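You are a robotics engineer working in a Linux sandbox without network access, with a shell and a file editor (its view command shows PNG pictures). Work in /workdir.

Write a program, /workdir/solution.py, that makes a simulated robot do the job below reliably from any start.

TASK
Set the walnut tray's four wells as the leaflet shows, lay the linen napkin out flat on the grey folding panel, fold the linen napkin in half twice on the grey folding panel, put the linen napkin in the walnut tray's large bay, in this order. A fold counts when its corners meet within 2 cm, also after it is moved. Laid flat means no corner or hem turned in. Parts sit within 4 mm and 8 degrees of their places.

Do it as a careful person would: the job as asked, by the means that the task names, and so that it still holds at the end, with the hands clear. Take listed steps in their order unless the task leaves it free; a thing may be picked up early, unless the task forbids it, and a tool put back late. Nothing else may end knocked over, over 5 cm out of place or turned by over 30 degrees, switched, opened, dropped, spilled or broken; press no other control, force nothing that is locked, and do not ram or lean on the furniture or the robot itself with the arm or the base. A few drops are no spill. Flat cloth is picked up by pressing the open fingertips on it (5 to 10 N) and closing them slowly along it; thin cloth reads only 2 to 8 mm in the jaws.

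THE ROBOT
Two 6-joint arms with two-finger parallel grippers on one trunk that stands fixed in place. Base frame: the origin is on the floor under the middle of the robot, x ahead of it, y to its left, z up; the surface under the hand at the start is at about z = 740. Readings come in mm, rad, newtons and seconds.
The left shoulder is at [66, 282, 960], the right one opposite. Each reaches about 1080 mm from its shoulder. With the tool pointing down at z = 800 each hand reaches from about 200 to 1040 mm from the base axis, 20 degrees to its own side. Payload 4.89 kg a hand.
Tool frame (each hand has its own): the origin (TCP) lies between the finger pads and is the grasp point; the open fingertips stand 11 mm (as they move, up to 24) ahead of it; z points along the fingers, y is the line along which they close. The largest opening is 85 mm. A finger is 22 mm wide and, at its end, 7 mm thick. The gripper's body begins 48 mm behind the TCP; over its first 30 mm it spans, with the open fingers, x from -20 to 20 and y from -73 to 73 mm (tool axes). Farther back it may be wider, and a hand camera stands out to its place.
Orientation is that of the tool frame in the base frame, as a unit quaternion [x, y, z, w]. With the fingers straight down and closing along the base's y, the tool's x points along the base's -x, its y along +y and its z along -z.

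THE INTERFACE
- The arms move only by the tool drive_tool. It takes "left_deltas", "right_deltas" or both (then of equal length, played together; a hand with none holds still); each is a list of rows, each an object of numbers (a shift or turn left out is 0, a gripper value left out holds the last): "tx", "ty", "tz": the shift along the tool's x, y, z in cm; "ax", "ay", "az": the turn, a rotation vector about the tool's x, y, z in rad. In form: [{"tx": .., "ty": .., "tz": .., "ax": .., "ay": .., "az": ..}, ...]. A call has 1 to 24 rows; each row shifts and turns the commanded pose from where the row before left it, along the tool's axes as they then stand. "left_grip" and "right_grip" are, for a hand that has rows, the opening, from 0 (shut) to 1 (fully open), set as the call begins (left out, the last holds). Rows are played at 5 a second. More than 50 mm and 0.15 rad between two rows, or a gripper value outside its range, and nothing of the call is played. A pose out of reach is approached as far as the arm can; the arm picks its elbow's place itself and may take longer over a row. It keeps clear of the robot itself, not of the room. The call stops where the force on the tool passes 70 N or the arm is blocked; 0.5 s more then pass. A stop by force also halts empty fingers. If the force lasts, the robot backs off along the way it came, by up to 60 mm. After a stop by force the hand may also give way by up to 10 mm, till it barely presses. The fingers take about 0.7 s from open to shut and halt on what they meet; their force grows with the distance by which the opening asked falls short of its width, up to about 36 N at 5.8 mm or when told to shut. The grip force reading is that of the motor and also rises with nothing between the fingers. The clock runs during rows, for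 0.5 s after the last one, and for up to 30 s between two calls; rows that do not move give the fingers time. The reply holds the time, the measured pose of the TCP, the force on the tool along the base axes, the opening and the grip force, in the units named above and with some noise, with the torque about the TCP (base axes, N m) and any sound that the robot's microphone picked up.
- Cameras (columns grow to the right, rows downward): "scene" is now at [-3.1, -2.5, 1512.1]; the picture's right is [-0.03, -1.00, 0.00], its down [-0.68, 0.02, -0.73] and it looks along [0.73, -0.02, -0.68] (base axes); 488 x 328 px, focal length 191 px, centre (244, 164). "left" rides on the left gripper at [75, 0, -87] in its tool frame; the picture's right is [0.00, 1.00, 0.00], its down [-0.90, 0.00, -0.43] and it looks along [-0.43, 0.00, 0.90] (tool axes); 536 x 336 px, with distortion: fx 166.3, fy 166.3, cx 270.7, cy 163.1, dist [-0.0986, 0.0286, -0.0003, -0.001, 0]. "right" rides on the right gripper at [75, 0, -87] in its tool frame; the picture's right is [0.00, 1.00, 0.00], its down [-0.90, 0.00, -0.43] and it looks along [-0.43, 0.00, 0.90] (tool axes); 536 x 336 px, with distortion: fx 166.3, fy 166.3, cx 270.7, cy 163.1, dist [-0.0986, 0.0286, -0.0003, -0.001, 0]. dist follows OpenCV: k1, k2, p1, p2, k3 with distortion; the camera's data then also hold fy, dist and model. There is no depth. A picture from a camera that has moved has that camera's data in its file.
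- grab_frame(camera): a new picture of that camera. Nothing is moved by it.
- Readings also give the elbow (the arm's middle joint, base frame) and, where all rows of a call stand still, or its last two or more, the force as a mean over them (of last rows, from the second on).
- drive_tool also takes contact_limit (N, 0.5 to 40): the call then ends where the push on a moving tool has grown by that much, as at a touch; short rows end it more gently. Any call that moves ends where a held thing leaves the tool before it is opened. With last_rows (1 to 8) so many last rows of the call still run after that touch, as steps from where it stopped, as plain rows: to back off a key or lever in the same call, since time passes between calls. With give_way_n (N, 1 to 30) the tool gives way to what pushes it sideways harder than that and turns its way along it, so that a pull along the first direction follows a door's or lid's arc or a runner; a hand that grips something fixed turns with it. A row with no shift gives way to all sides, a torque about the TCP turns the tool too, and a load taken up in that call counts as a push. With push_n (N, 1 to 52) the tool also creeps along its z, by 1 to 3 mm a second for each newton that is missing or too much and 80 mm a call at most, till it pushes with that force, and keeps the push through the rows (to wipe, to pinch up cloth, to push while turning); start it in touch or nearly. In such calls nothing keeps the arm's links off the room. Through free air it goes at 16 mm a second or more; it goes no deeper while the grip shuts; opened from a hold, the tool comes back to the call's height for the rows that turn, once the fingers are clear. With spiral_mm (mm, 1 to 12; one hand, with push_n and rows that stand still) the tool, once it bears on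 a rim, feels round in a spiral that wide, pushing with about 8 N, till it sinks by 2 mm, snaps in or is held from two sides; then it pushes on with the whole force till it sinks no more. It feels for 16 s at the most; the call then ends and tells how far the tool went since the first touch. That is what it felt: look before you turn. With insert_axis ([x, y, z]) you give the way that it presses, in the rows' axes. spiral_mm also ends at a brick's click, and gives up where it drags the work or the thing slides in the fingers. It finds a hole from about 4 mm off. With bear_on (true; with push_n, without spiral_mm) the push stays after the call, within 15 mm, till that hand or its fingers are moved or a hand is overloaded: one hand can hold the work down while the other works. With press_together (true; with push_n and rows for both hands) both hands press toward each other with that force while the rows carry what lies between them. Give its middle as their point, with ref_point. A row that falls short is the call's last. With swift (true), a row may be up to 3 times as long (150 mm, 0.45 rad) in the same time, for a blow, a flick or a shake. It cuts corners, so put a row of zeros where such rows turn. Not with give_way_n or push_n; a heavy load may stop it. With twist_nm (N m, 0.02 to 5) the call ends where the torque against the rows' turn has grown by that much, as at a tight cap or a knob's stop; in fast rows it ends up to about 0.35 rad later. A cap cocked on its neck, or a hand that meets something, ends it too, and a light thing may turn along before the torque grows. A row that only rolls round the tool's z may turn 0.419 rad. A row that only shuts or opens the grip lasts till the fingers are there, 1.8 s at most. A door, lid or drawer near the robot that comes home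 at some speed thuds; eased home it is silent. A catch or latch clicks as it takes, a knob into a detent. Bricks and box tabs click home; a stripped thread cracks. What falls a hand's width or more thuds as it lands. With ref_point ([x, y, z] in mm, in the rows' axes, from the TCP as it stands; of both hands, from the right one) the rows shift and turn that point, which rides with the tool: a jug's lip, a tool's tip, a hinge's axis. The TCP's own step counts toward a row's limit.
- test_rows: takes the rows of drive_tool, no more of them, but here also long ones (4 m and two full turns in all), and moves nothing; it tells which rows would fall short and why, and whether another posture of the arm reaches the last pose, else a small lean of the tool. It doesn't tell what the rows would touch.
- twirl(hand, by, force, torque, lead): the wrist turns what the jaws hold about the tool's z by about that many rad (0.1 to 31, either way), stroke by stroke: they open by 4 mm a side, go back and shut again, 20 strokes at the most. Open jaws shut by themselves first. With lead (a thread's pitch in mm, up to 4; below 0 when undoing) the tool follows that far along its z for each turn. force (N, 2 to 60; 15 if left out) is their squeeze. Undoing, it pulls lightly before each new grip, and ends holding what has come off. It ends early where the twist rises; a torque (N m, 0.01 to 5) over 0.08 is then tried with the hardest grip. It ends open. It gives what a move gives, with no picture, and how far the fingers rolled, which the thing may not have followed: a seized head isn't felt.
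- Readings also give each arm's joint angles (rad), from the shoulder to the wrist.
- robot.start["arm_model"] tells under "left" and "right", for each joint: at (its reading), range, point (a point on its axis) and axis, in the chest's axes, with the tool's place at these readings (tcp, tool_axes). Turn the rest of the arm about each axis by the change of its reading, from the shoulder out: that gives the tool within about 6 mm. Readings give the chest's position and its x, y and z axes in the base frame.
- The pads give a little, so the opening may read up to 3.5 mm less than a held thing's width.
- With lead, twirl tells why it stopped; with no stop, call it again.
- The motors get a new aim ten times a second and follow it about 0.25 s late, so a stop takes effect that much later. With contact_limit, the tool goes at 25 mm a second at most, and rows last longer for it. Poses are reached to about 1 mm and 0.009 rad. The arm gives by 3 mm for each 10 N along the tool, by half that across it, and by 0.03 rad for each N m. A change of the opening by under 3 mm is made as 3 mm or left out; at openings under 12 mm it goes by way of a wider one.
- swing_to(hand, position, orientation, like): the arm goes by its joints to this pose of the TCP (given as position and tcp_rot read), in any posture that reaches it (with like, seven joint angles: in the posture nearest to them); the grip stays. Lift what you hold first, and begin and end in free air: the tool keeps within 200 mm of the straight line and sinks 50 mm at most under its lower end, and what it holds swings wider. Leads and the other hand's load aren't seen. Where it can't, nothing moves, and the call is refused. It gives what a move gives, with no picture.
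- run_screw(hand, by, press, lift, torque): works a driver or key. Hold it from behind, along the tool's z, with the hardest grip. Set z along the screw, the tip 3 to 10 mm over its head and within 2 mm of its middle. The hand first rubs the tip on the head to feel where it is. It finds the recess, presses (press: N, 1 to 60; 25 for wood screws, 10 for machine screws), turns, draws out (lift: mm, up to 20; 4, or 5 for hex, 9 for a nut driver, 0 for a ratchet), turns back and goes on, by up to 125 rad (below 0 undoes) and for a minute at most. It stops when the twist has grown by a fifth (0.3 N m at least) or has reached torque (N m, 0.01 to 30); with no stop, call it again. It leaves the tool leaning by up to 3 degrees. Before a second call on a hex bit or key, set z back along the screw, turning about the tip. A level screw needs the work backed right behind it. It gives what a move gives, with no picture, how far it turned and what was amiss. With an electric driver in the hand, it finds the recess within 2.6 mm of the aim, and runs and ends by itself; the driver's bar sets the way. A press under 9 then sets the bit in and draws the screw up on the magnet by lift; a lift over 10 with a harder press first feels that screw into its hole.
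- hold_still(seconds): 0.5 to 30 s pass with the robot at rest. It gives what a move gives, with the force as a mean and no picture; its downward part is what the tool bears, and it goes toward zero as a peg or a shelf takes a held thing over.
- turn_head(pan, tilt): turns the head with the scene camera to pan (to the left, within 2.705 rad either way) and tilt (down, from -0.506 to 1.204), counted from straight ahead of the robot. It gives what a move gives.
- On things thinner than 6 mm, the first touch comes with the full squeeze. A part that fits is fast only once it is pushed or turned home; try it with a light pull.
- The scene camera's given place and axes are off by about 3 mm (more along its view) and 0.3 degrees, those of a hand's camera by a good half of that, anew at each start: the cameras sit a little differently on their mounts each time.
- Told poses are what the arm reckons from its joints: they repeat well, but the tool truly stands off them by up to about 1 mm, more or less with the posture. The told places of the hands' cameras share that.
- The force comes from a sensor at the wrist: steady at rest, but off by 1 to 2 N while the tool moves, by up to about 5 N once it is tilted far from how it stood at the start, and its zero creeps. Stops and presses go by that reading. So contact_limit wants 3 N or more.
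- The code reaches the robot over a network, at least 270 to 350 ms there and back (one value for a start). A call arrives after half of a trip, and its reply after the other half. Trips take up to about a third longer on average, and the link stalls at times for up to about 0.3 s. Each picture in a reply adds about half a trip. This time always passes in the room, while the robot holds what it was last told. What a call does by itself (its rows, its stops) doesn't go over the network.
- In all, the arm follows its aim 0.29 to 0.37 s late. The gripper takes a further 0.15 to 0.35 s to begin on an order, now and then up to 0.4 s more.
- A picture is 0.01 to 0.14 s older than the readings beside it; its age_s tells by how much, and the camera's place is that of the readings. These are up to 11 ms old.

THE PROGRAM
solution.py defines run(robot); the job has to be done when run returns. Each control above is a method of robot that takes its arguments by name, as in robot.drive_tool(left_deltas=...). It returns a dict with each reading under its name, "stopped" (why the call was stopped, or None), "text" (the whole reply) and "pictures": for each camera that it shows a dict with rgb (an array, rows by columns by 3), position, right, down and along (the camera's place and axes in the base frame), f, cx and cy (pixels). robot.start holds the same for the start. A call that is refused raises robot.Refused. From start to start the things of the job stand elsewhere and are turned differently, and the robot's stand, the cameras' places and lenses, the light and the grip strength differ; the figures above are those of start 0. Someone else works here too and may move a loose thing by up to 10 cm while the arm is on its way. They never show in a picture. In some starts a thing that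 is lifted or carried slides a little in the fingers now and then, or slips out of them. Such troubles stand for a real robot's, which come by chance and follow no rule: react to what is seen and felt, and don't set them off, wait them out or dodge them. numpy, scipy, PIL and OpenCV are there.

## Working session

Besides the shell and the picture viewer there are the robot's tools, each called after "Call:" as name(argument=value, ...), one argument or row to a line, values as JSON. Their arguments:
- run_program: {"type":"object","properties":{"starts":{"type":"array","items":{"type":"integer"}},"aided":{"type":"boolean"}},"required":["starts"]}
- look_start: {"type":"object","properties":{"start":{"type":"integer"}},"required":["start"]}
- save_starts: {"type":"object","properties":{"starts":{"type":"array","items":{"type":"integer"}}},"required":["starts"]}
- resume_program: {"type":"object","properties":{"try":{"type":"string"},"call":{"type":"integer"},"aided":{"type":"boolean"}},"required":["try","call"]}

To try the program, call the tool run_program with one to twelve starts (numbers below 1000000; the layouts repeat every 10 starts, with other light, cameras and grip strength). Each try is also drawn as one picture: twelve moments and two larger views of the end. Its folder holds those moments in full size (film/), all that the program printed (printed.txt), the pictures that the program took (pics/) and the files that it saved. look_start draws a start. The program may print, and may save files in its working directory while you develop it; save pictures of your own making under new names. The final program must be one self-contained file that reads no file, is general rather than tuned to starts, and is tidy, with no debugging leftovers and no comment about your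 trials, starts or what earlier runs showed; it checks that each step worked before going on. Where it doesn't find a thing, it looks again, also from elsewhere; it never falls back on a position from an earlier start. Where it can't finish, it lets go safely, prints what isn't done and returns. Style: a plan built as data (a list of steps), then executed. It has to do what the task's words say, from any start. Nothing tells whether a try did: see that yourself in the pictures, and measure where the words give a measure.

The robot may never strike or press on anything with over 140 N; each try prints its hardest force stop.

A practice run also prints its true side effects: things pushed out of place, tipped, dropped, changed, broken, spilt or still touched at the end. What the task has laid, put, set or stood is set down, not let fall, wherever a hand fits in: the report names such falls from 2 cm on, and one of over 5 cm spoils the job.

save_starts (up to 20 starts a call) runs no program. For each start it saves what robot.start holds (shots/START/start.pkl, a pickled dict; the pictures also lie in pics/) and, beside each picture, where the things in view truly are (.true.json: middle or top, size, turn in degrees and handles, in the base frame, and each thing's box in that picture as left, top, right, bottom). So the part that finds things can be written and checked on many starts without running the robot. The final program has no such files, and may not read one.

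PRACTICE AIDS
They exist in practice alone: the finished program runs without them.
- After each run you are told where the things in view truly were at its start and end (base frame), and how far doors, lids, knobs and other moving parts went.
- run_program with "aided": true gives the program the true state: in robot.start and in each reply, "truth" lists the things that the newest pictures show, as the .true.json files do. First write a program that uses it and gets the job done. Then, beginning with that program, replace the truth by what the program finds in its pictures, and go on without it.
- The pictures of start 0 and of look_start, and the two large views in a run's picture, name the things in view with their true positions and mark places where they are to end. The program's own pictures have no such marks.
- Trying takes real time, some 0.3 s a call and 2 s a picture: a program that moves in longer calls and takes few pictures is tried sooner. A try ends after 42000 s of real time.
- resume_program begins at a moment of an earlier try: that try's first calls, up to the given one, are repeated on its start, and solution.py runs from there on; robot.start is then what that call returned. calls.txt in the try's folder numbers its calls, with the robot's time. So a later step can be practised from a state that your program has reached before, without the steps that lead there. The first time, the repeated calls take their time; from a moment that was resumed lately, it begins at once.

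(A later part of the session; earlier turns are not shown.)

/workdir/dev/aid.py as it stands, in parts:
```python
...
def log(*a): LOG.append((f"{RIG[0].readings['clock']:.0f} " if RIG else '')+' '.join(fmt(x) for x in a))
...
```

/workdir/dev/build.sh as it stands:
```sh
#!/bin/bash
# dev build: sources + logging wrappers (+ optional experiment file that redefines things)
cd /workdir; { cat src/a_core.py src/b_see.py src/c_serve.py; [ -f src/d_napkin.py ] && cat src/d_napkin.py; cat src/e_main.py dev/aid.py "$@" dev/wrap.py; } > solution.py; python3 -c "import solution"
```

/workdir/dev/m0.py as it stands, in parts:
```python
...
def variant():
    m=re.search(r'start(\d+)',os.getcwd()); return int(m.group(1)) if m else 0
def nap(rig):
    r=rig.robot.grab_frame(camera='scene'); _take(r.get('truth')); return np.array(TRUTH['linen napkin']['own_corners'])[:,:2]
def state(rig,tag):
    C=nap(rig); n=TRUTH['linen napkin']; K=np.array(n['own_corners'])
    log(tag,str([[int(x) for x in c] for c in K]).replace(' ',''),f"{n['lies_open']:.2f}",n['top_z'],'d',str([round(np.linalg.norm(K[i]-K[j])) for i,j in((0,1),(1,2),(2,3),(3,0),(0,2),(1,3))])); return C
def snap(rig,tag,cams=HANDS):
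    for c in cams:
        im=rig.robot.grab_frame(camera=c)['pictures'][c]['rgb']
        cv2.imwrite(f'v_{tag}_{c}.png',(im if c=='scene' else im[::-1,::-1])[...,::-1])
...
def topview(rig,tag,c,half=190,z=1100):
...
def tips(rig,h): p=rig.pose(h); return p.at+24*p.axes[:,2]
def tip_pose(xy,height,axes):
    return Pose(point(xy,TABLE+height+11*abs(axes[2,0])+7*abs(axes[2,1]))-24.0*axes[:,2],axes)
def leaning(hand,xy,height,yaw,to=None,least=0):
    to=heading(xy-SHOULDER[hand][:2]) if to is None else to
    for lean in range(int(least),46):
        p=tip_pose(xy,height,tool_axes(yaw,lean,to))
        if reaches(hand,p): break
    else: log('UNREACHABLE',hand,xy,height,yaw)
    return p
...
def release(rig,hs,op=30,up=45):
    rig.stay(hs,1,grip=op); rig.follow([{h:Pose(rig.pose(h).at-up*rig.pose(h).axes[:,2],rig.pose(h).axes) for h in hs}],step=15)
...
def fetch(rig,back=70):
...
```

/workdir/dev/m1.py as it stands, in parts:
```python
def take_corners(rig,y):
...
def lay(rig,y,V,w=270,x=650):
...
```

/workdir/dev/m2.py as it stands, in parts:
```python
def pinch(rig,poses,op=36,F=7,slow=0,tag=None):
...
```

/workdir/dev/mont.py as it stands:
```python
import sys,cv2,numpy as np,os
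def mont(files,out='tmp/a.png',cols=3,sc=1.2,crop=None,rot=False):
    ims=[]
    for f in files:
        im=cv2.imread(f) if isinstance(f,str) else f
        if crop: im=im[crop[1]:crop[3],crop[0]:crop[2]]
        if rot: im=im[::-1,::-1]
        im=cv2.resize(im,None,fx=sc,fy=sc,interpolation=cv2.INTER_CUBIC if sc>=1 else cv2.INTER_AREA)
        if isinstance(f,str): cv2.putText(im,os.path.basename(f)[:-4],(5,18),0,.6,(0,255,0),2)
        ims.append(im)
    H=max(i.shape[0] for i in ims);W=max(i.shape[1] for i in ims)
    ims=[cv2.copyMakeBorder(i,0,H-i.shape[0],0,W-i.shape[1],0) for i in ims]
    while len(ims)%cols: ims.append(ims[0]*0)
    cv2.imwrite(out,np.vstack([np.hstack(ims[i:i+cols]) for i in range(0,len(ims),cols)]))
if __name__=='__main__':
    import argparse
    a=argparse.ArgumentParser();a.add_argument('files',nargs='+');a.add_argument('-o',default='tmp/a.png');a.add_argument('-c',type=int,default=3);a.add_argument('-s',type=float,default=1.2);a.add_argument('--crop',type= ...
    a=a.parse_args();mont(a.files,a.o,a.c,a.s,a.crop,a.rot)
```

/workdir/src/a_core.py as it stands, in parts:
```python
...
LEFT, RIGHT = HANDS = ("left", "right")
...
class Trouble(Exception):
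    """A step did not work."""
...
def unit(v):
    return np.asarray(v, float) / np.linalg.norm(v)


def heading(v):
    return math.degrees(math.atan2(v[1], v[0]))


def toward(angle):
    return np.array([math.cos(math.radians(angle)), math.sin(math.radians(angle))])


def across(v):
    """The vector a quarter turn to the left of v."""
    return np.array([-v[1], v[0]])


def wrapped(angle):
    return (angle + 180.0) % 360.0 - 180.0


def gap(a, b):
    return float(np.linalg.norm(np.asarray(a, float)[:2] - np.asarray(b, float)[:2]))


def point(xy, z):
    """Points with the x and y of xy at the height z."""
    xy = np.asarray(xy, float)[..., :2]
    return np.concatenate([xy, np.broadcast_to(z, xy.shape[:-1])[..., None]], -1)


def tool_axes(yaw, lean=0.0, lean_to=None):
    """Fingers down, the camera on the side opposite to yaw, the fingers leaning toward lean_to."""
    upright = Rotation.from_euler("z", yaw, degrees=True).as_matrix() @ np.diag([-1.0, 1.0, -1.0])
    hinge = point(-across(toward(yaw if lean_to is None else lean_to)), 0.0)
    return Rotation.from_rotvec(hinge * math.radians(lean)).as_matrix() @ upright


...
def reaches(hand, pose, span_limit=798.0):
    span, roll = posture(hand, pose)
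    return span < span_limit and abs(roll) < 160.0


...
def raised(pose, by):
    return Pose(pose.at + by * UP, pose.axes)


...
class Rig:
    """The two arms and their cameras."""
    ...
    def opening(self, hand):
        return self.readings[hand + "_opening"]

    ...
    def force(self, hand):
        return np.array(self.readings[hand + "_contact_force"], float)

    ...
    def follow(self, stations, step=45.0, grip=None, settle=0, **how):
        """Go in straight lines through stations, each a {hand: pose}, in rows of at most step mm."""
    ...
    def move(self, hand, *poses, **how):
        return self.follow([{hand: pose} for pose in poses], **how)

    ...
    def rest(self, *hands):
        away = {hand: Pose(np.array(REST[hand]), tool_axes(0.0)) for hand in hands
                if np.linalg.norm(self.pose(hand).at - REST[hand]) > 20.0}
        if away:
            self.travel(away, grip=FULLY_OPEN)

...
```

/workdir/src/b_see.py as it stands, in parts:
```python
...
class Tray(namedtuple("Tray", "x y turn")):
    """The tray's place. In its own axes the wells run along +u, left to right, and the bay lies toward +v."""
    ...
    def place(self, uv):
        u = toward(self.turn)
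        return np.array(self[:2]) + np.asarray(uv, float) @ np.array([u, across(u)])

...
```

View /workdir/tmp/a.png

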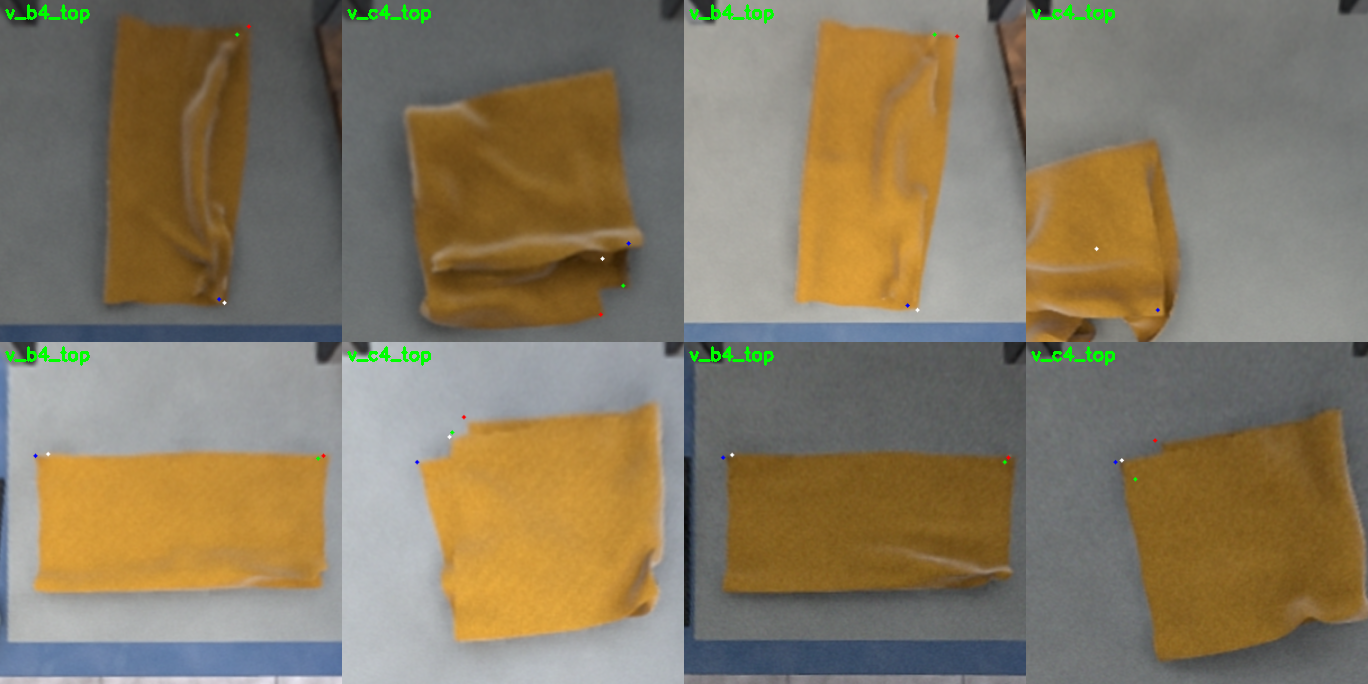

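```bash
cd /workdir; python3 dev/mont.py runs/027_start{214,220,230}/v_c{0,1}_{left,right}.png -c 4 -s 1.0 --crop 90 0 446 336; ls runs/027_start214 runs/027_start214/film
```

```text
runs/027_start214:
calls.txt
film
film.png
log.txt
pics
printed.txt
shots.pkl
solution.py
v_a0_left.png
v_a1_left.png
v_a1_right.png
v_a3_top.png
v_b0_left.png
v_b0_right.png
v_b1_left.png
v_b4_top.png
v_c0_left.png
v_c0_right.png
v_c1_left.png
v_c1_right.png
v_c4_top.png
v_d0_right.png
v_d1_right.png
v_d4_top.png

runs/027_start214/film:
00_0s.png
01_15s.png
02_31s.png
03_56s.png
04_72s.png
05_82s.png
06_98s.png
07_113s.png
08_139s.png
09_158s.png
10_179s.png
11_203s.png
```

View /workdir/tmp/a.png

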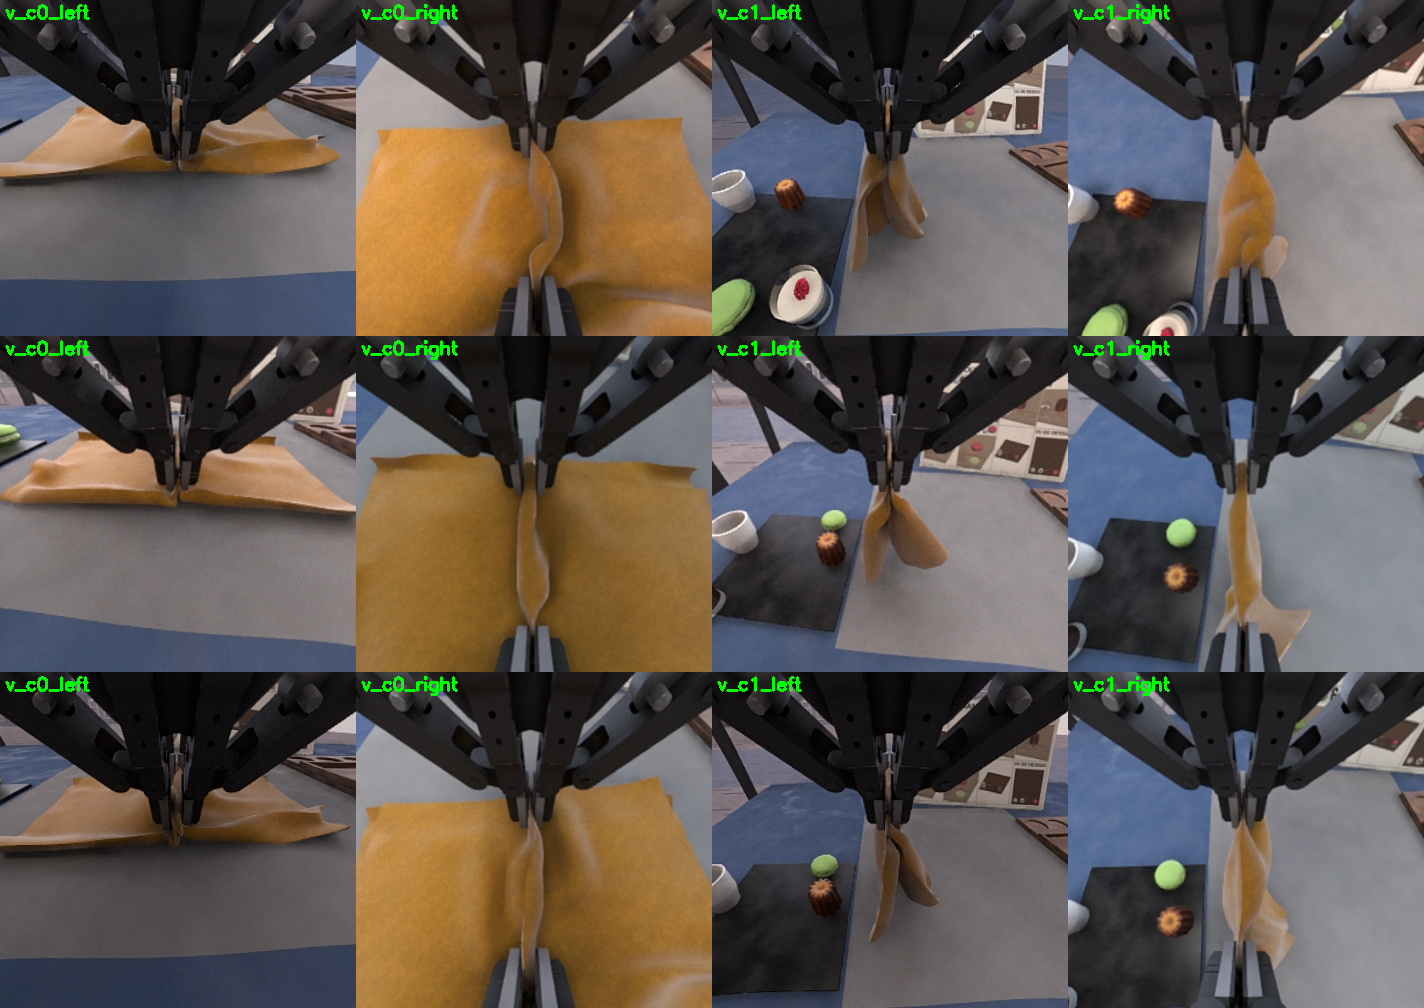

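```bash
cd /workdir
cat > dev/m3.py <<'E'

def tp(xy,H,yaw,side=0,fwd=0,t=0):
    """tips at xy; leaning by side about the closing axis (toward yaw), then by fwd toward t"""
    ax=Rotation.from_rotvec(point(-across(toward(t)),0.)*math.radians(fwd)).as_matrix()@tool_axes(yaw,side)
    return tip_pose(np.array(xy,float),H,ax)
def fit_side(hand,xy,H,yaw,least,fwd=0):
    for s in range(least,46):
        if reaches(hand,tp(xy,H,yaw,s,fwd)): return s
    log('UNREACH',hand,xy); return 45
def fold1x(rig,C,yk,op=56,F=9):
    D,A,B,Cc=C; N,Fa=(A+B)/2,(D+Cc)/2; u=unit(Fa-N); t=heading(u); sl,sr=10,17
    ol,orr=14+11*math.sin(math.radians(sl))*0,14-5
    if not pinch(rig,{LEFT:tp(N+18*u,0,t,sl),RIGHT:tp(Fa-9*u,0,t,sr)},op,F,0,1): raise Trouble('pinch')
    L,R=(tips(rig,h)[:2] for h in HANDS); w=gap(L,R); h=153-(op-20)/2; x=628+18
    at=lambda y,H:{LEFT:tp((x,y),H,0,sl),RIGHT:tp((x+w,y),H,0,sr)}
    rig.follow([{LEFT:tp(L,H,t,sl),RIGHT:tp(R,H,t,sr)} for H in(25,h+22)]+[at(yk-260,h+22)],step=18,settle=6); state(rig,'hang')
    rig.follow([at(yk+s,H) for s,H in((-245,h+10),(-135,h-26),(-85,h-75),(-35,20),(-15,4))],step=14)
    release(rig,HANDS,30)
def fold2m(rig,Q,op,F,pull):
    R0,L0=(Q[0]+Q[1])/2,(Q[2]+Q[3])/2; u=unit(L0-R0); t=heading(u)-90; s=13
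    if not pinch(rig,{LEFT:tp(L0-20*u,0,t-90,s),RIGHT:tp(R0+20*u,0,t+90,s)},op,F,0,1): raise Trouble('pinch')
    snap(rig,'c0'); L,R=(tips(rig,h)[:2] for h in HANDS); w=gap(L,R)+pull; m=(L+R)/2; h=155-(op-20)/2
    at=lambda x,H:{LEFT:tp((x,m[1]+w/2),H,-90,s,max(0,(x-800)/8)),RIGHT:tp((x,m[1]-w/2),H,90,s,max(0,(x-800)/8))}
    rig.follow([at(m[0],25),at(m[0],h+28),at(900,h+28)],step=18,settle=6); snap(rig,'c1',[RIGHT]); state(rig,'hang'); log(rig.opening(LEFT),rig.opening(RIGHT),rig.force(LEFT))
    rig.follow([at(x,H) for x,H in((890,h+14),(785,h-26),(735,h-75),(690,20),(665,8))],step=14)
    release(rig,HANDS,20)
def fold2o(rig,Q,op,F):
    m=Q.mean(0); t=heading(Q[0]+Q[3]-Q[1]-Q[2]); h=155-(op-20)/2
    if not pinch(rig,{RIGHT:tp(m,0,t+90)},op,F,0,1): raise Trouble('pinch')
    snap(rig,'c0',[RIGHT]); at=lambda x,H:tp((x,m[1]),H,90,0,max(0,(x-800)/8))
    rig.move(RIGHT,at(m[0],25),at(m[0],h+38),at(900,h+38),step=18,settle=6); snap(rig,'c1',[RIGHT]); state(rig,'hang'); log(rig.opening(RIGHT))
    rig.move(RIGHT,*[at(x,H) for x,H in((890,h+24),(785,h-20),(735,h-72),(690,20),(665,8))],step=14)
    release(rig,[RIGHT],24)
def fold2c(rig,Q,op,F,end):
    u=unit(Q[3]-Q[0]); t=heading(u)-90; out=toward(t); back=op/2-5
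    L,R=Q[3]-22*u-back*out,Q[0]+16*u-back*out; sl=fit_side(LEFT,L,3,t-90,14); sr=fit_side(RIGHT,R,3,t+90,5)
    if not pinch(rig,{LEFT:tp(L,0,t-90,sl),RIGHT:tp(R,0,t+90,sr)},op,F,0,1): raise Trouble('pinch')
    snap(rig,'c0'); C=nap(rig); w=gap(L,R); un=unit(Q[2]-Q[1]); tn=heading(un)-90
    R1=(C[1]+C[2])/2+16*un+end*toward(tn); L1=R1+w*un
    def at(k,H,f):
        a=t+k*(tn-t); return {LEFT:tp(L+k*(L1-L),H,a-90,sl+k*(14-sl),f,a),RIGHT:tp(R+k*(R1-R),H,a+90,sr+k*(10-sr),f,a)}
    rig.follow([at(*p) for p in((.02,15,2),(.15,62,8),(.35,100,15),(.55,105,25),(.8,70,35))],step=14,settle=2); snap(rig,'c1',[RIGHT]); state(rig,'over'); log(rig.opening(LEFT),rig.opening(RIGHT))
    rig.follow([at(*p) for p in((.95,30,40),(1,12,40))],step=10); state(rig,'down'); log('tips',tips(rig,RIGHT))
    release(rig,HANDS,14)
def transfer2(rig,Q,kind,op=50,F=20):
    t=TRUTH['walnut tray']; tray=Tray(*t['centre'][:2],t['yaw']); bay=tray.place(Tray.BAY_MIDDLE); rig.rest(LEFT)
    C=nap(rig); k=np.argmin([gap(q,C.mean(0)) for q in Q]); m=Q.mean(0)
    go=wrapped(min((tray.turn+90*k for k in range(4)),key=lambda a:abs(wrapped(a+90))))
    if kind=='corner':
        out=unit(Q[k]-m); p=C.mean(0); p=p+out*(np.max(C@out)-p@out); go-=45
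        ramp=((-170,235),(-150,205),(-60,160),(0,105),(55,40),(88,8))
    else:
        a,b=(Q[0],Q[3]) if (k in(0,3))==(kind=='hems') else (Q[1],Q[2])
        out=across(unit(a-b)); out*=np.sign(out@(a-m)); p=(a+b)/2
        if kind=='hems': p=Q[k]+.3*(a+b-2*Q[k]); p=p+out*(np.max(C@out)-p@out)
        ramp=((-160,175),(-140,150),(-45,110),(0,66),(42,22),(66,7))
    side=min((90,-90),key=lambda s:abs(wrapped(heading(out)+s-20))+abs(wrapped(go+s-20))); yaw=heading(out)+side
    if not pinch(rig,{RIGHT:raised(tip_pose(p-(op/2-5)*out,0,tool_axes(yaw,heading((op,4.5)),heading(-out))),3)},op,F,0,1): return
    snap(rig,'d0',[RIGHT]); m=tips(rig,RIGHT)[:2]; d=toward(go); y1=go+side; state(rig,'pinched')
    P=lambda xy,H,yaw: leaning(RIGHT,np.array(xy),H,yaw); H0=ramp[0][1]+7
    rig.move(RIGHT,P(m,15,yaw),P(m-15*out,H0/2,yaw),P(m-H0/3*out,H0,yaw),step=18,settle=3); snap(rig,'d1',[RIGHT]); state(rig,'hang'); log(rig.opening(RIGHT))
    rig.move(RIGHT,P(bay+ramp[0][0]*d,H0,y1),step=25,settle=4)
    rig.move(RIGHT,*[P(bay+u*d,H+7,y1) for u,H in ramp[1:]],step=14); release(rig,[RIGHT],30)
    topview(rig,'d4',bay,130,1000)
def run(robot):
    rig=Rig(robot); py=TRUTH['grey folding panel']['top'][1]; y=py+25; V=variant()//10; L=variant()%10==4
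    fetch(rig,35); take_corners(rig,y); lay(rig,y,9); topview(rig,'a3',(785,y)); yk=min(py+198,30)
    fold1x(rig,nap(rig),yk); Q=topview(rig,'b4',(783,yk-75))
    if V%3==0: fold2m(rig,Q,60,20,[3,8][L])
    if V%3==1: fold2c(rig,Q,[36,48][L],20,12)
    if V%3==2: fold2o(rig,Q,[50,66][L],24)
    Q=topview(rig,'c4',(720,yk-75),130,1000)
    transfer2(rig,Q,['corner','hems'][V%2])
E
dev/build.sh dev/m0.py dev/m1.py dev/m2.py dev/m3.py; cat dev/mock.py | head -50; for s in 240 250 260; do mkdir -p tmp/x_start$s; (cd tmp/x_start$s; python3 ../../dev/mock.py 0 2>&1 | tail -3; grep -c . log.txt; grep UNREACH log.txt | head -3); done
```

```text
"""kinematic mock: python3 dev/mock.py [layouts]; catches python errors, reach problems"""
import sys,pickle,json,glob,os,copy,numpy as np,runpy
from scipy.spatial.transform import Rotation as Rot
class Refused(Exception): pass
class Mock:
    Refused=Refused
    def __init__(s,n,G):
        s.G=G; s.start=pickle.load(open(f'/workdir/shots/{n}/start.pkl','rb'))
        s.T=json.load(open(glob.glob(f'/workdir/shots/{n}/pics/*scene*.true.json')[0]))['things']; s.start['truth']=s.T
        s.st={k:v for k,v in s.start.items() if k not in('pictures',)}; s.t=0; s.n=0; s.warn=set()
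    def drive_tool(s,**a):
        json.dumps(a); s.n+=1; L=set()
        for h in('left','right'):
            if h+'_deltas' not in a: continue
            rows=a[h+'_deltas']; assert 1<=len(rows)<=24; L.add(len(rows))
            p=np.array(s.st[h+'_position']); R=Rot.from_quat(s.st[h+'_tcp_rot']).as_matrix()
            for r in rows:
                d=np.array([r.get(k,0) for k in('tx','ty','tz')])*10; w=np.array([r.get(k,0) for k in('ax','ay','az')])
                assert np.linalg.norm(d)<=50.01 and np.linalg.norm(w)<=.1501,(d,w)
                p=p+R@d; R=R@Rot.from_rotvec(w).as_matrix()
                sp=s.G['posture'](h,s.G['Pose'](p,R))
                if (sp[0]>811 or abs(sp[1])>173) and s.n not in s.warn: s.warn.add(s.n); print('  !!reach call',s.n,h,np.round(p),np.round(sp))
            s.st[h+'_position']=list(p); s.st[h+'_tcp_rot']=list(Rot.from_matrix(R).as_quat())
            hd=s.__dict__.setdefault('held',{})
            if h in hd and a.get(h+'_grip',0)*85>hd[h]['size'][0]+4: hd.pop(h)
            if h in hd: hd[h]['centre'][:2]=[float(x) for x in p[:2]]; hd[h]['tilt']=0
            elif h+'_grip' in a and p[2]<830:
                for t in s.T:
                    if 'size' in t and 'centre' in t and t['size'][0]<60 and np.hypot(*(p[:2]-t['centre'][:2]))<10 and a[h+'_grip']*85<t['size'][0]: hd[h]=t
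            if h+'_grip' in a: assert 0<=a[h+'_grip']<=1; s.st[h+'_opening']=max(a[h+'_grip']*85,2)
        assert len(L)==1; s.t+=L.pop()*.2+.85; s.st['clock']=s.t
        return dict(s.st)
    def grab_frame(s,camera):
        s.t+=.5; return dict(pictures={camera:s.start['pictures'][camera]},truth=copy.deepcopy(s.T),stopped=None)
    def __getattr__(s,k): return lambda **a: dict(s.st)
if __name__=='__main__':
    os.makedirs('/workdir/tmp/m',exist_ok=True); G=runpy.run_path('/workdir/solution.py'); os.chdir('/workdir/tmp/m')
    import io,contextlib
    for n in [int(x) for x in sys.argv[1:]] or range(10):
        m=Mock(n,G); f=io.StringIO()
        with contextlib.redirect_stdout(f): G['run'](m)
        print(n,'calls',m.n,'t',round(m.t),*[l for l in f.getvalue().split('\n') if '!!' in l][:4])
0 calls 84 t 224   !!reach call 21 right [884. 235. 830.] [812.  29.]   !!reach call 22 right [884. 235. 785.] [814.  29.]   !!reach call 23 right [884. 235. 770.] [816.  29.]   !!reach call 24 right [884. 235. 770.] [816.  29.]
0 calls 84 t 224   !!reach call 21 right [884. 235. 830.] [812.  29.]   !!reach call 22 right [884. 235. 785.] [814.  29.]   !!reach call 23 right [884. 235. 770.] [816.  29.]   !!reach call 24 right [884. 235. 770.] [816.  29.]
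0 calls 84 t 224   !!reach call 21 right [884. 235. 830.] [812.  29.]   !!reach call 22 right [884. 235. 785.] [814.  29.]   !!reach call 23 right [884. 235. 770.] [816.  29.]   !!reach call 24 right [884. 235. 770.] [816.  29.]grep: log.txt: No such file or directory
grep: log.txt: No such file or directory
grep: log.txt: No such file or directory
grep: log.txt: No such file or directory
grep: log.txt: No such file or directory
grep: log.txt: No such file or directory
```

```bash
cd /workdir; sed -i "s|os.makedirs('/workdir/tmp/m',exist_ok=True); G=runpy.run_path('/workdir/solution.py'); os.chdir('/workdir/tmp/m')|D='/workdir/tmp/m_start'+os.environ.get('V','0'); os.makedirs(D,exist_ok=True); G=runpy.run_path('/workdir/solution.py'); os.chdir(D)|; s|if '!!' in l\]\[:4\]|if 'Error' in l or 'line' in l or ('!!' in l and 'V' not in os.environ)][:4]|" dev/mock.py; for s in 240 250 260 270; do V=$s python3 dev/mock.py 0; tail -1 tmp/m_start$s/log.txt | cut -c1-80; done
```

```text
0 calls 84 t 224
223    quad ((851.0 -505.3) (701.0 -505.3) (701.0 -355.3) (851.0 -355.3))
0 calls 84 t 219
218    quad ((851.0 -505.3) (701.0 -505.3) (701.0 -355.3) (851.0 -355.3))
0 calls 85 t 223
222    quad ((851.0 -505.3) (701.0 -505.3) (701.0 -355.3) (851.0 -355.3))
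0 calls 83 t 218
217    quad ((851.0 -505.3) (701.0 -505.3) (701.0 -355.3) (851.0 -355.3))
```

Call:
run_program(
  starts=[240,244,250,254,260,264,270,274,280,284,290,294],
  aided=true,
)

```text
start 240: the program ran to its end; ended at 144 s after 66 calls; force stops 0; side effects: linen napkin is still touched; picture: runs/028_start240/film.png
truly, at the start (base frame, mm): walnut tray middle [814.0, -429.0, 748.0], turned 92.0 degrees; espresso tumbler middle [742.0, 311.0, 773.0], turned -92.0 degrees; mousse glass middle [641.0, 291.0, 771.0], turned -137.0 degrees; fluted cake middle [738.0, 148.0, 765.0], turned -48.0 degrees; pistachio macaron middle [805.0, 165.0, 756.0], turned -179.0 degrees; raspberry macaron middle [764.0, 431.0, 751.0], turned -95.0 degrees; linen napkin middle [1008.0, 349.0, 749.0], its own corners [[986.0, 214.0, 741.0], [872.0, 244.0, 742.0], [1000.0, 499.0, 777.0], [1082.0, 463.0, 741.0]], 45% lying open; grey folding panel top [830.0, -100.0, 740.0], turned 0.0 degrees; walnut tray's large bay top [776.0, -431.0, 747.0], turned 92.0 degrees; slate platter middle [730.0, 215.0, 742.0], turned -90.0 degrees
truly, at the end (base frame, mm): walnut tray middle [814.0, -429.0, 748.0], turned 92.0 degrees; fluted cake middle [738.0, 148.0, 765.0], turned -48.0 degrees; pistachio macaron middle [805.0, 165.0, 756.0], turned -179.0 degrees; linen napkin middle [778.0, -36.0, 744.0], its own corners [[918.0, -115.0, 743.0], [669.0, -116.0, 747.0], [626.0, -62.0, 753.0], [895.0, -114.0, 741.0]], 43% lying open; grey folding panel top [830.0, -100.0, 740.0], turned 0.0 degrees; slate platter middle [730.0, 215.0, 742.0], turned -90.0 degrees; leaflet middle [1143.0, -233.0, 873.0], turned -97.0 degrees

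  File "solution.py", line 1285, in run
    try: _run(robot)
         ~~~~^^^^^^^
  File "solution.py", line 1269, in run
    if V%3==0: fold2m(rig,Q,60,20,[3,8][L])
               ~~~~~~^^^^^^^^^^^^^^^^^^^^^^
  File "solution.py", line 1221, in fold2m
    if not pinch(rig,{LEFT:tp(L0-20*u,0,t-90,s),RIGHT:tp(R0+20*u,0,t+90,s)},op,F,0,1): raise Trouble('pinch')
                                                                                       ^^^^^^^^^^^^^^^^^^^^^^
<run_path>.Trouble: pinch

start 244: the program ran to its end; ended at 208 s after 103 calls; force stops 0; side effects: none; picture: runs/028_start244/film.png
truly, at the start (base frame, mm): walnut tray middle [831.0, -428.0, 748.0], turned 103.0 degrees; espresso tumbler middle [789.0, 310.0, 773.0], turned 23.0 degrees; mousse glass middle [645.0, 137.0, 771.0], turned 39.0 degrees; fluted cake middle [797.0, 220.0, 765.0], turned 148.0 degrees; pistachio macaron middle [643.0, 223.0, 756.0], turned 111.0 degrees; raspberry macaron middle [724.0, 409.0, 751.0], turned 125.0 degrees; linen napkin middle [983.0, 324.0, 749.0], its own corners [[999.0, 182.0, 741.0], [868.0, 201.0, 742.0], [905.0, 474.0, 741.0], [1053.0, 450.0, 741.0]], 48% lying open; grey folding panel top [830.0, -100.0, 740.0], turned 0.0 degrees; walnut tray's large bay top [794.0, -437.0, 747.0], turned 103.0 degrees; slate platter middle [716.0, 220.0, 742.0], turned -95.0 degrees
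truly, at the end (base frame, mm): walnut tray middle [831.0, -428.0, 748.0], turned 103.0 degrees; espresso tumbler middle [789.0, 310.0, 773.0], turned 23.0 degrees; mousse glass middle [645.0, 137.0, 771.0], turned 39.0 degrees; fluted cake middle [797.0, 220.0, 765.0], turned 148.0 degrees; pistachio macaron middle [643.0, 223.0, 756.0], turned 111.0 degrees; raspberry macaron middle [724.0, 409.0, 751.0], turned 125.0 degrees; linen napkin middle [773.0, -448.0, 754.0], its own corners [[731.0, -543.0, 765.0], [727.0, -522.0, 753.0], [739.0, -535.0, 748.0], [737.0, -537.0, 749.0]], 25% lying open; grey folding panel top [830.0, -100.0, 740.0], turned 0.0 degrees; walnut tray's large bay top [794.0, -437.0, 747.0], turned 103.0 degrees; slate platter middle [716.0, 220.0, 742.0], turned -95.0 degrees; leaflet middle [1145.0, -243.0, 873.0], turned -85.0 degrees

start 250: the program ran to its end; ended at 205 s after 104 calls; force stops 0; side effects: none; picture: runs/028_start250/film.png
truly, at the start (base frame, mm): walnut tray middle [814.0, -429.0, 748.0], turned 92.0 degrees; espresso tumbler middle [742.0, 311.0, 773.0], turned -92.0 degrees; mousse glass middle [641.0, 291.0, 771.0], turned -137.0 degrees; fluted cake middle [738.0, 148.0, 765.0], turned -48.0 degrees; pistachio macaron middle [805.0, 165.0, 756.0], turned -179.0 degrees; raspberry macaron middle [764.0, 431.0, 751.0], turned -95.0 degrees; linen napkin middle [1008.0, 349.0, 749.0], its own corners [[986.0, 214.0, 741.0], [872.0, 244.0, 742.0], [1000.0, 499.0, 777.0], [1082.0, 463.0, 741.0]], 45% lying open; grey folding panel top [830.0, -100.0, 740.0], turned 0.0 degrees; walnut tray's large bay top [776.0, -431.0, 747.0], turned 92.0 degrees; slate platter middle [730.0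, 215.0, 742.0], turned -90.0 degrees
truly, at the end (base frame, mm): walnut tray middle [814.0, -429.0, 748.0], turned 92.0 degrees; espresso tumbler middle [742.0, 311.0, 773.0], turned -92.0 degrees; mousse glass middle [641.0, 291.0, 771.0], turned -137.0 degrees; fluted cake middle [738.0, 148.0, 765.0], turned -48.0 degrees; pistachio macaron middle [805.0, 165.0, 756.0], turned -179.0 degrees; raspberry macaron middle [764.0, 431.0, 751.0], turned -95.0 degrees; linen napkin middle [757.0, -446.0, 755.0], its own corners [[811.0, -538.0, 752.0], [817.0, -510.0, 748.0], [813.0, -514.0, 748.0], [827.0, -516.0, 752.0]], 24% lying open; grey folding panel top [830.0, -100.0, 740.0], turned 0.0 degrees; walnut tray's large bay top [776.0, -431.0, 747.0], turned 92.0 degrees; slate platter middle [730.0, 215.0, 742.0], turned -90.0 degrees; leaflet middle [1143.0, -233.0, 873.0], turned -97.0 degrees

start 254: the program ran to its end; ended at 200 s after 104 calls; force stops 0; side effects: none; picture: runs/028_start254/film.png
truly, at the start (base frame, mm): walnut tray middle [831.0, -428.0, 748.0], turned 103.0 degrees; espresso tumbler middle [789.0, 310.0, 773.0], turned 23.0 degrees; mousse glass middle [645.0, 137.0, 771.0], turned 39.0 degrees; fluted cake middle [797.0, 220.0, 765.0], turned 148.0 degrees; pistachio macaron middle [643.0, 223.0, 756.0], turned 111.0 degrees; raspberry macaron middle [724.0, 409.0, 751.0], turned 125.0 degrees; linen napkin middle [983.0, 324.0, 749.0], its own corners [[999.0, 182.0, 741.0], [868.0, 201.0, 742.0], [905.0, 474.0, 741.0], [1053.0, 450.0, 741.0]], 48% lying open; grey folding panel top [830.0, -100.0, 740.0], turned 0.0 degrees; walnut tray's large bay top [794.0, -437.0, 747.0], turned 103.0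 degrees; slate platter middle [716.0, 220.0, 742.0], turned -95.0 degrees
truly, at the end (base frame, mm): walnut tray middle [831.0, -428.0, 748.0], turned 103.0 degrees; espresso tumbler middle [789.0, 310.0, 773.0], turned 23.0 degrees; mousse glass middle [645.0, 137.0, 771.0], turned 39.0 degrees; fluted cake middle [797.0, 220.0, 765.0], turned 148.0 degrees; pistachio macaron middle [643.0, 223.0, 756.0], turned 111.0 degrees; raspberry macaron middle [724.0, 409.0, 751.0], turned 125.0 degrees; linen napkin middle [777.0, -473.0, 757.0], its own corners [[861.0, -533.0, 748.0], [858.0, -505.0, 752.0], [847.0, -507.0, 750.0], [854.0, -532.0, 755.0]], 21% lying open; grey folding panel top [830.0, -100.0, 740.0], turned 0.0 degrees; walnut tray's large bay top [794.0, -437.0, 747.0], turned 103.0 degrees; slate platter middle [716.0, 220.0, 742.0], turned -95.0 degrees; leaflet middle [1145.0, -243.0, 873.0], turned -85.0 degrees

start 260: the program ran to its end; ended at 203 s after 102 calls; force stops 0; side effects: none; picture: runs/028_start260/film.png
truly, at the start (base frame, mm): walnut tray middle [814.0, -429.0, 748.0], turned 92.0 degrees; espresso tumbler middle [742.0, 311.0, 773.0], turned -92.0 degrees; mousse glass middle [641.0, 291.0, 771.0], turned -137.0 degrees; fluted cake middle [738.0, 148.0, 765.0], turned -48.0 degrees; pistachio macaron middle [805.0, 165.0, 756.0], turned -179.0 degrees; raspberry macaron middle [764.0, 431.0, 751.0], turned -95.0 degrees; linen napkin middle [1008.0, 349.0, 749.0], its own corners [[986.0, 214.0, 741.0], [872.0, 244.0, 742.0], [1000.0, 499.0, 777.0], [1082.0, 463.0, 741.0]], 45% lying open; grey folding panel top [830.0, -100.0, 740.0], turned 0.0 degrees; walnut tray's large bay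 top [776.0, -431.0, 747.0], turned 92.0 degrees; slate platter middle [730.0, 215.0, 742.0], turned -90.0 degrees
truly, at the end (base frame, mm): walnut tray middle [814.0, -429.0, 748.0], turned 92.0 degrees; espresso tumbler middle [742.0, 311.0, 773.0], turned -92.0 degrees; mousse glass middle [641.0, 291.0, 771.0], turned -137.0 degrees; fluted cake middle [738.0, 148.0, 765.0], turned -48.0 degrees; pistachio macaron middle [805.0, 165.0, 756.0], turned -179.0 degrees; raspberry macaron middle [764.0, 431.0, 751.0], turned -95.0 degrees; linen napkin middle [785.0, -380.0, 761.0], its own corners [[821.0, -361.0, 762.0], [867.0, -217.0, 751.0], [771.0, -313.0, 763.0], [732.0, -520.0, 748.0]], 31% lying open; grey folding panel top [830.0, -100.0, 740.0], turned 0.0 degrees; walnut tray's large bay top [776.0, -431.0, 747.0], turned 92.0 degrees; slate platter middle [730.0, 215.0, 742.0], turned -90.0 degrees; leaflet middle [1143.0, -233.0, 873.0], turned -97.0 degrees

start 264: the program ran to its end; ended at 144 s after 66 calls; force stops 0; side effects: linen napkin is still touched; picture: runs/028_start264/film.png
truly, at the start (base frame, mm): walnut tray middle [831.0, -428.0, 748.0], turned 103.0 degrees; espresso tumbler middle [789.0, 310.0, 773.0], turned 23.0 degrees; mousse glass middle [645.0, 137.0, 771.0], turned 39.0 degrees; fluted cake middle [797.0, 220.0, 765.0], turned 148.0 degrees; pistachio macaron middle [643.0, 223.0, 756.0], turned 111.0 degrees; raspberry macaron middle [724.0, 409.0, 751.0], turned 125.0 degrees; linen napkin middle [983.0, 324.0, 749.0], its own corners [[999.0, 182.0, 741.0], [868.0, 201.0, 742.0], [905.0, 474.0, 741.0], [1053.0, 450.0, 741.0]], 48% lying open; grey folding panel top [830.0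, -100.0, 740.0], turned 0.0 degrees; walnut tray's large bay top [794.0, -437.0, 747.0], turned 103.0 degrees; slate platter middle [716.0, 220.0, 742.0], turned -95.0 degrees
truly, at the end (base frame, mm): espresso tumbler middle [789.0, 310.0, 773.0], turned 23.0 degrees; mousse glass middle [645.0, 137.0, 771.0], turned 39.0 degrees; fluted cake middle [797.0, 220.0, 765.0], turned 148.0 degrees; pistachio macaron middle [643.0, 223.0, 756.0], turned 111.0 degrees; raspberry macaron middle [724.0, 409.0, 751.0], turned 125.0 degrees; linen napkin middle [779.0, -41.0, 744.0], its own corners [[903.0, -118.0, 748.0], [662.0, -114.0, 745.0], [653.0, -112.0, 755.0], [898.0, -108.0, 741.0]], 41% lying open; grey folding panel top [830.0, -100.0, 740.0], turned 0.0 degrees; slate platter middle [716.0, 220.0, 742.0], turned -95.0 degrees; leaflet middle [1145.0, -243.0, 873.0], turned -85.0 degrees
Traceback (most recent call last):
  File "solution.py", line 1285, in run
    try: _run(robot)
         ~~~~^^^^^^^
  File "solution.py", line 1271, in run
    if V%3==2: fold2o(rig,Q,[50,66][L],24)
               ~~~~~~^^^^^^^^^^^^^^^^^^^^^
  File "solution.py", line 1229, in fold2o
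    if not pinch(rig,{RIGHT:tp(m,0,t+90)},op,F,0,1): raise Trouble('pinch')
                                                     ^^^^^^^^^^^^^^^^^^^^^^
<run_path>.Trouble: pinch

start 270: the program ran to its end; ended at 198 s after 102 calls; force stops 0; side effects: none; picture: runs/028_start270/film.png
truly, at the start (base frame, mm): walnut tray middle [814.0, -429.0, 748.0], turned 92.0 degrees; espresso tumbler middle [742.0, 311.0, 773.0], turned -92.0 degrees; mousse glass middle [641.0, 291.0, 771.0], turned -137.0 degrees; fluted cake middle [738.0, 148.0, 765.0], turned -48.0 degrees; pistachio macaron middle [805.0, 165.0, 756.0], turned -179.0 degrees; raspberry macaron middle [764.0, 431.0, 751.0], turned -95.0 degrees; linen napkin middle [1008.0, 349.0, 749.0], its own corners [[986.0, 214.0, 741.0], [872.0, 244.0, 742.0], [1000.0, 499.0, 777.0], [1082.0, 463.0, 741.0]], 45% lying open; grey folding panel top [830.0, -100.0, 740.0], turned 0.0 degrees; walnut tray's large bay top [776.0, -431.0, 747.0], turned 92.0 degrees; slate platter middle [730.0, 215.0, 742.0], turned -90.0 degrees
truly, at the end (base frame, mm): walnut tray middle [814.0, -429.0, 748.0], turned 92.0 degrees; espresso tumbler middle [742.0, 311.0, 773.0], turned -92.0 degrees; mousse glass middle [641.0, 291.0, 771.0], turned -137.0 degrees; fluted cake middle [738.0, 148.0, 765.0], turned -48.0 degrees; pistachio macaron middle [805.0, 165.0, 756.0], turned -179.0 degrees; raspberry macaron middle [764.0, 431.0, 751.0], turned -95.0 degrees; linen napkin middle [795.0, -417.0, 757.0], its own corners [[745.0, -530.0, 758.0], [790.0, -302.0, 741.0], [754.0, -519.0, 751.0], [755.0, -521.0, 751.0]], 28% lying open; grey folding panel top [830.0, -100.0, 740.0],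 turned 0.0 degrees; walnut tray's large bay top [776.0, -431.0, 747.0], turned 92.0 degrees; slate platter middle [730.0, 215.0, 742.0], turned -90.0 degrees; leaflet middle [1143.0, -233.0, 873.0], turned -97.0 degrees

start 274: the program ran to its end; ended at 134 s after 66 calls; force stops 0; side effects: linen napkin is still touched; picture: runs/028_start274/film.png
truly, at the start (base frame, mm): walnut tray middle [831.0, -428.0, 748.0], turned 103.0 degrees; espresso tumbler middle [789.0, 310.0, 773.0], turned 23.0 degrees; mousse glass middle [645.0, 137.0, 771.0], turned 39.0 degrees; fluted cake middle [797.0, 220.0, 765.0], turned 148.0 degrees; pistachio macaron middle [643.0, 223.0, 756.0], turned 111.0 degrees; raspberry macaron middle [724.0, 409.0, 751.0], turned 125.0 degrees; linen napkin middle [983.0, 324.0, 749.0], its own corners [[999.0, 182.0, 741.0], [868.0, 201.0, 742.0], [905.0, 474.0, 741.0], [1053.0, 450.0, 741.0]], 48% lying open; grey folding panel top [830.0, -100.0, 740.0], turned 0.0 degrees; walnut tray's large bay top [794.0, -437.0, 747.0], turned 103.0 degrees; slate platter middle [716.0, 220.0, 742.0], turned -95.0 degrees
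truly, at the end (base frame, mm): walnut tray middle [831.0, -428.0, 748.0], turned 103.0 degrees; mousse glass middle [645.0, 137.0, 771.0], turned 39.0 degrees; fluted cake middle [797.0, 220.0, 765.0], turned 148.0 degrees; pistachio macaron middle [643.0, 223.0, 756.0], turned 111.0 degrees; linen napkin middle [777.0, -41.0, 743.0], its own corners [[907.0, -116.0, 748.0], [664.0, -119.0, 745.0], [652.0, -116.0, 752.0], [899.0, -109.0, 741.0]], 41% lying open; grey folding panel top [830.0, -100.0, 740.0], turned 0.0 degrees; slate platter middle [716.0, 220.0, 742.0], turned -95.0 degrees; leaflet middle [1145.0, -243.0, 873.0], turned -85.0 degrees

  File "solution.py", line 1285, in run
    try: _run(robot)
         ~~~~^^^^^^^
  File "solution.py", line 1269, in run
    if V%3==0: fold2m(rig,Q,60,20,[3,8][L])
               ~~~~~~^^^^^^^^^^^^^^^^^^^^^^
  File "solution.py", line 1221, in fold2m
    if not pinch(rig,{LEFT:tp(L0-20*u,0,t-90,s),RIGHT:tp(R0+20*u,0,t+90,s)},op,F,0,1): raise Trouble('pinch')
                                                                                       ^^^^^^^^^^^^^^^^^^^^^^
<run_path>.Trouble: pinch

start 280: the program ran to its end; ended at 204 s after 106 calls; force stops 0; side effects: none; picture: runs/028_start280/film.png
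truly, at the start (base frame, mm): walnut tray middle [814.0, -429.0, 748.0], turned 92.0 degrees; espresso tumbler middle [742.0, 311.0, 773.0], turned -92.0 degrees; mousse glass middle [641.0, 291.0, 771.0], turned -137.0 degrees; fluted cake middle [738.0, 148.0, 765.0], turned -48.0 degrees; pistachio macaron middle [805.0, 165.0, 756.0], turned -179.0 degrees; raspberry macaron middle [764.0, 431.0, 751.0], turned -95.0 degrees; linen napkin middle [1008.0, 349.0, 749.0], its own corners [[986.0, 214.0, 741.0], [872.0, 244.0, 742.0], [1000.0, 499.0, 777.0], [1082.0, 463.0, 741.0]], 45% lying open; grey folding panel top [830.0, -100.0, 740.0], turned 0.0 degrees; walnut tray's large bay top [776.0, -431.0, 747.0], turned 92.0 degrees; slate platter middle [730.0, 215.0, 742.0], turned -90.0 degrees
truly, at the end (base frame, mm): walnut tray middle [814.0, -429.0, 748.0], turned 92.0 degrees; espresso tumbler middle [742.0, 311.0, 773.0], turned -92.0 degrees; mousse glass middle [641.0, 291.0, 771.0], turned -137.0 degrees; fluted cake middle [738.0, 148.0, 765.0], turned -48.0 degrees; pistachio macaron middle [805.0, 165.0, 756.0], turned -179.0 degrees; raspberry macaron middle [764.0, 431.0, 751.0], turned -95.0 degrees; linen napkin middle [761.0, -440.0, 752.0], its own corners [[689.0, -517.0, 757.0], [709.0, -500.0, 749.0], [693.0, -499.0, 749.0], [697.0, -515.0, 769.0]], 27% lying open; grey folding panel top [830.0, -100.0, 740.0], turned 0.0 degrees; walnut tray's large bay top [776.0, -431.0, 747.0], turned 92.0 degrees; slate platter middle [730.0, 215.0, 742.0], turned -90.0 degrees; leaflet middle [1143.0, -233.0, 873.0], turned -97.0 degrees

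start 284: the program ran to its end; ended at 192 s after 105 calls; force stops 0; side effects: none; picture: runs/028_start284/film.png
truly, at the start (base frame, mm): walnut tray middle [831.0, -428.0, 748.0], turned 103.0 degrees; espresso tumbler middle [789.0, 310.0, 773.0], turned 23.0 degrees; mousse glass middle [645.0, 137.0, 771.0], turned 39.0 degrees; fluted cake middle [797.0, 220.0, 765.0], turned 148.0 degrees; pistachio macaron middle [643.0, 223.0, 756.0], turned 111.0 degrees; raspberry macaron middle [724.0, 409.0, 751.0], turned 125.0 degrees; linen napkin middle [983.0, 324.0, 749.0], its own corners [[999.0, 182.0, 741.0], [868.0, 201.0, 742.0], [905.0, 474.0, 741.0], [1053.0, 450.0, 741.0]], 48% lying open; grey folding panel top [830.0, -100.0, 740.0], turned 0.0 degrees; walnut tray's large bay top [794.0, -437.0, 747.0], turned 103.0 degrees; slate platter middle [716.0, 220.0, 742.0], turned -95.0 degrees
truly, at the end (base frame, mm): walnut tray middle [831.0, -428.0, 748.0], turned 103.0 degrees; espresso tumbler middle [789.0, 310.0, 773.0], turned 23.0 degrees; mousse glass middle [645.0, 137.0, 771.0], turned 39.0 degrees; fluted cake middle [797.0, 220.0, 765.0], turned 148.0 degrees; pistachio macaron middle [643.0, 223.0, 756.0], turned 111.0 degrees; raspberry macaron middle [724.0, 409.0, 751.0], turned 125.0 degrees; linen napkin middle [802.0, -430.0, 756.0], its own corners [[728.0, -513.0, 773.0], [740.0, -523.0, 749.0], [727.0, -523.0, 749.0], [890.0, -330.0, 758.0]], 25% lying open; grey folding panel top [830.0, -100.0, 740.0], turned 0.0 degrees; walnut tray's large bay top [794.0, -437.0, 747.0], turned 103.0 degrees; slate platter middle [716.0, 220.0, 742.0], turned -95.0 degrees; leaflet middle [1145.0, -243.0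, 873.0], turned -85.0 degrees

start 290: the program ran to its end; ended at 167 s after 87 calls; force stops 0; side effects: linen napkin is still touched; picture: runs/028_start290/film.png
truly, at the start (base frame, mm): walnut tray middle [814.0, -429.0, 748.0], turned 92.0 degrees; espresso tumbler middle [742.0, 311.0, 773.0], turned -92.0 degrees; mousse glass middle [641.0, 291.0, 771.0], turned -137.0 degrees; fluted cake middle [738.0, 148.0, 765.0], turned -48.0 degrees; pistachio macaron middle [805.0, 165.0, 756.0], turned -179.0 degrees; raspberry macaron middle [764.0, 431.0, 751.0], turned -95.0 degrees; linen napkin middle [1008.0, 349.0, 749.0], its own corners [[986.0, 214.0, 741.0], [872.0, 244.0, 742.0], [1000.0, 499.0, 777.0], [1082.0, 463.0, 741.0]], 45% lying open; grey folding panel top [830.0, -100.0, 740.0], turned 0.0 degrees; walnut tray's large bay top [776.0, -431.0, 747.0], turned 92.0 degrees; slate platter middle [730.0, 215.0, 742.0], turned -90.0 degrees
truly, at the end (base frame, mm): walnut tray middle [814.0, -429.0, 748.0], turned 92.0 degrees; espresso tumbler middle [742.0, 311.0, 773.0], turned -92.0 degrees; mousse glass middle [641.0, 291.0, 771.0], turned -137.0 degrees; fluted cake middle [738.0, 148.0, 765.0], turned -48.0 degrees; pistachio macaron middle [805.0, 165.0, 756.0], turned -179.0 degrees; raspberry macaron middle [764.0, 431.0, 751.0], turned -95.0 degrees; linen napkin middle [760.0, -35.0, 751.0], its own corners [[827.0, -86.0, 754.0], [775.0, -90.0, 741.0], [723.0, -56.0, 744.0], [895.0, -7.0, 742.0]], 26% lying open; grey folding panel top [830.0, -100.0, 740.0], turned 0.0 degrees; slate platter middle [730.0, 215.0, 742.0], turned -90.0 degrees; leaflet middle [1143.0, -233.0, 873.0], turned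 -97.0 degrees

start 294: the program ran to its end; ended at 130 s after 66 calls; force stops 0; side effects: linen napkin is still touched; picture: runs/028_start294/film.png
truly, at the start (base frame, mm): walnut tray middle [831.0, -428.0, 748.0], turned 103.0 degrees; espresso tumbler middle [789.0, 310.0, 773.0], turned 23.0 degrees; mousse glass middle [645.0, 137.0, 771.0], turned 39.0 degrees; fluted cake middle [797.0, 220.0, 765.0], turned 148.0 degrees; pistachio macaron middle [643.0, 223.0, 756.0], turned 111.0 degrees; raspberry macaron middle [724.0, 409.0, 751.0], turned 125.0 degrees; linen napkin middle [983.0, 324.0, 749.0], its own corners [[999.0, 182.0, 741.0], [868.0, 201.0, 742.0], [905.0, 474.0, 741.0], [1053.0, 450.0, 741.0]], 48% lying open; grey folding panel top [830.0, -100.0, 740.0], turned 0.0 degrees; walnut tray's large bay top [794.0, -437.0, 747.0], turned 103.0 degrees; slate platter middle [716.0, 220.0, 742.0], turned -95.0 degrees
truly, at the end (base frame, mm): walnut tray middle [831.0, -428.0, 748.0], turned 103.0 degrees; espresso tumbler middle [789.0, 310.0, 773.0], turned 23.0 degrees; mousse glass middle [645.0, 137.0, 771.0], turned 39.0 degrees; fluted cake middle [797.0, 220.0, 765.0], turned 148.0 degrees; pistachio macaron middle [643.0, 223.0, 756.0], turned 111.0 degrees; raspberry macaron middle [724.0, 409.0, 751.0], turned 125.0 degrees; linen napkin middle [778.0, -40.0, 744.0], its own corners [[906.0, -116.0, 748.0], [654.0, -114.0, 744.0], [646.0, -110.0, 751.0], [898.0, -108.0, 741.0]], 41% lying open; grey folding panel top [830.0, -100.0, 740.0], turned 0.0 degrees; slate platter middle [716.0, 220.0, 742.0], turned -95.0 degrees; leaflet middle [1145.0, -243.0, 873.0], turned -85.0 degrees
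Traceback (most recent call last):
  File "solution.py", line 1285, in run
    try: _run(robot)
         ~~~~^^^^^^^
  File "solution.py", line 1271, in run
    if V%3==2: fold2o(rig,Q,[50,66][L],24)
               ~~~~~~^^^^^^^^^^^^^^^^^^^^^
  File "solution.py", line 1229, in fold2o
    if not pinch(rig,{RIGHT:tp(m,0,t+90)},op,F,0,1): raise Trouble('pinch')
                                                     ^^^^^^^^^^^^^^^^^^^^^^
<run_path>.Trouble: pinch
```

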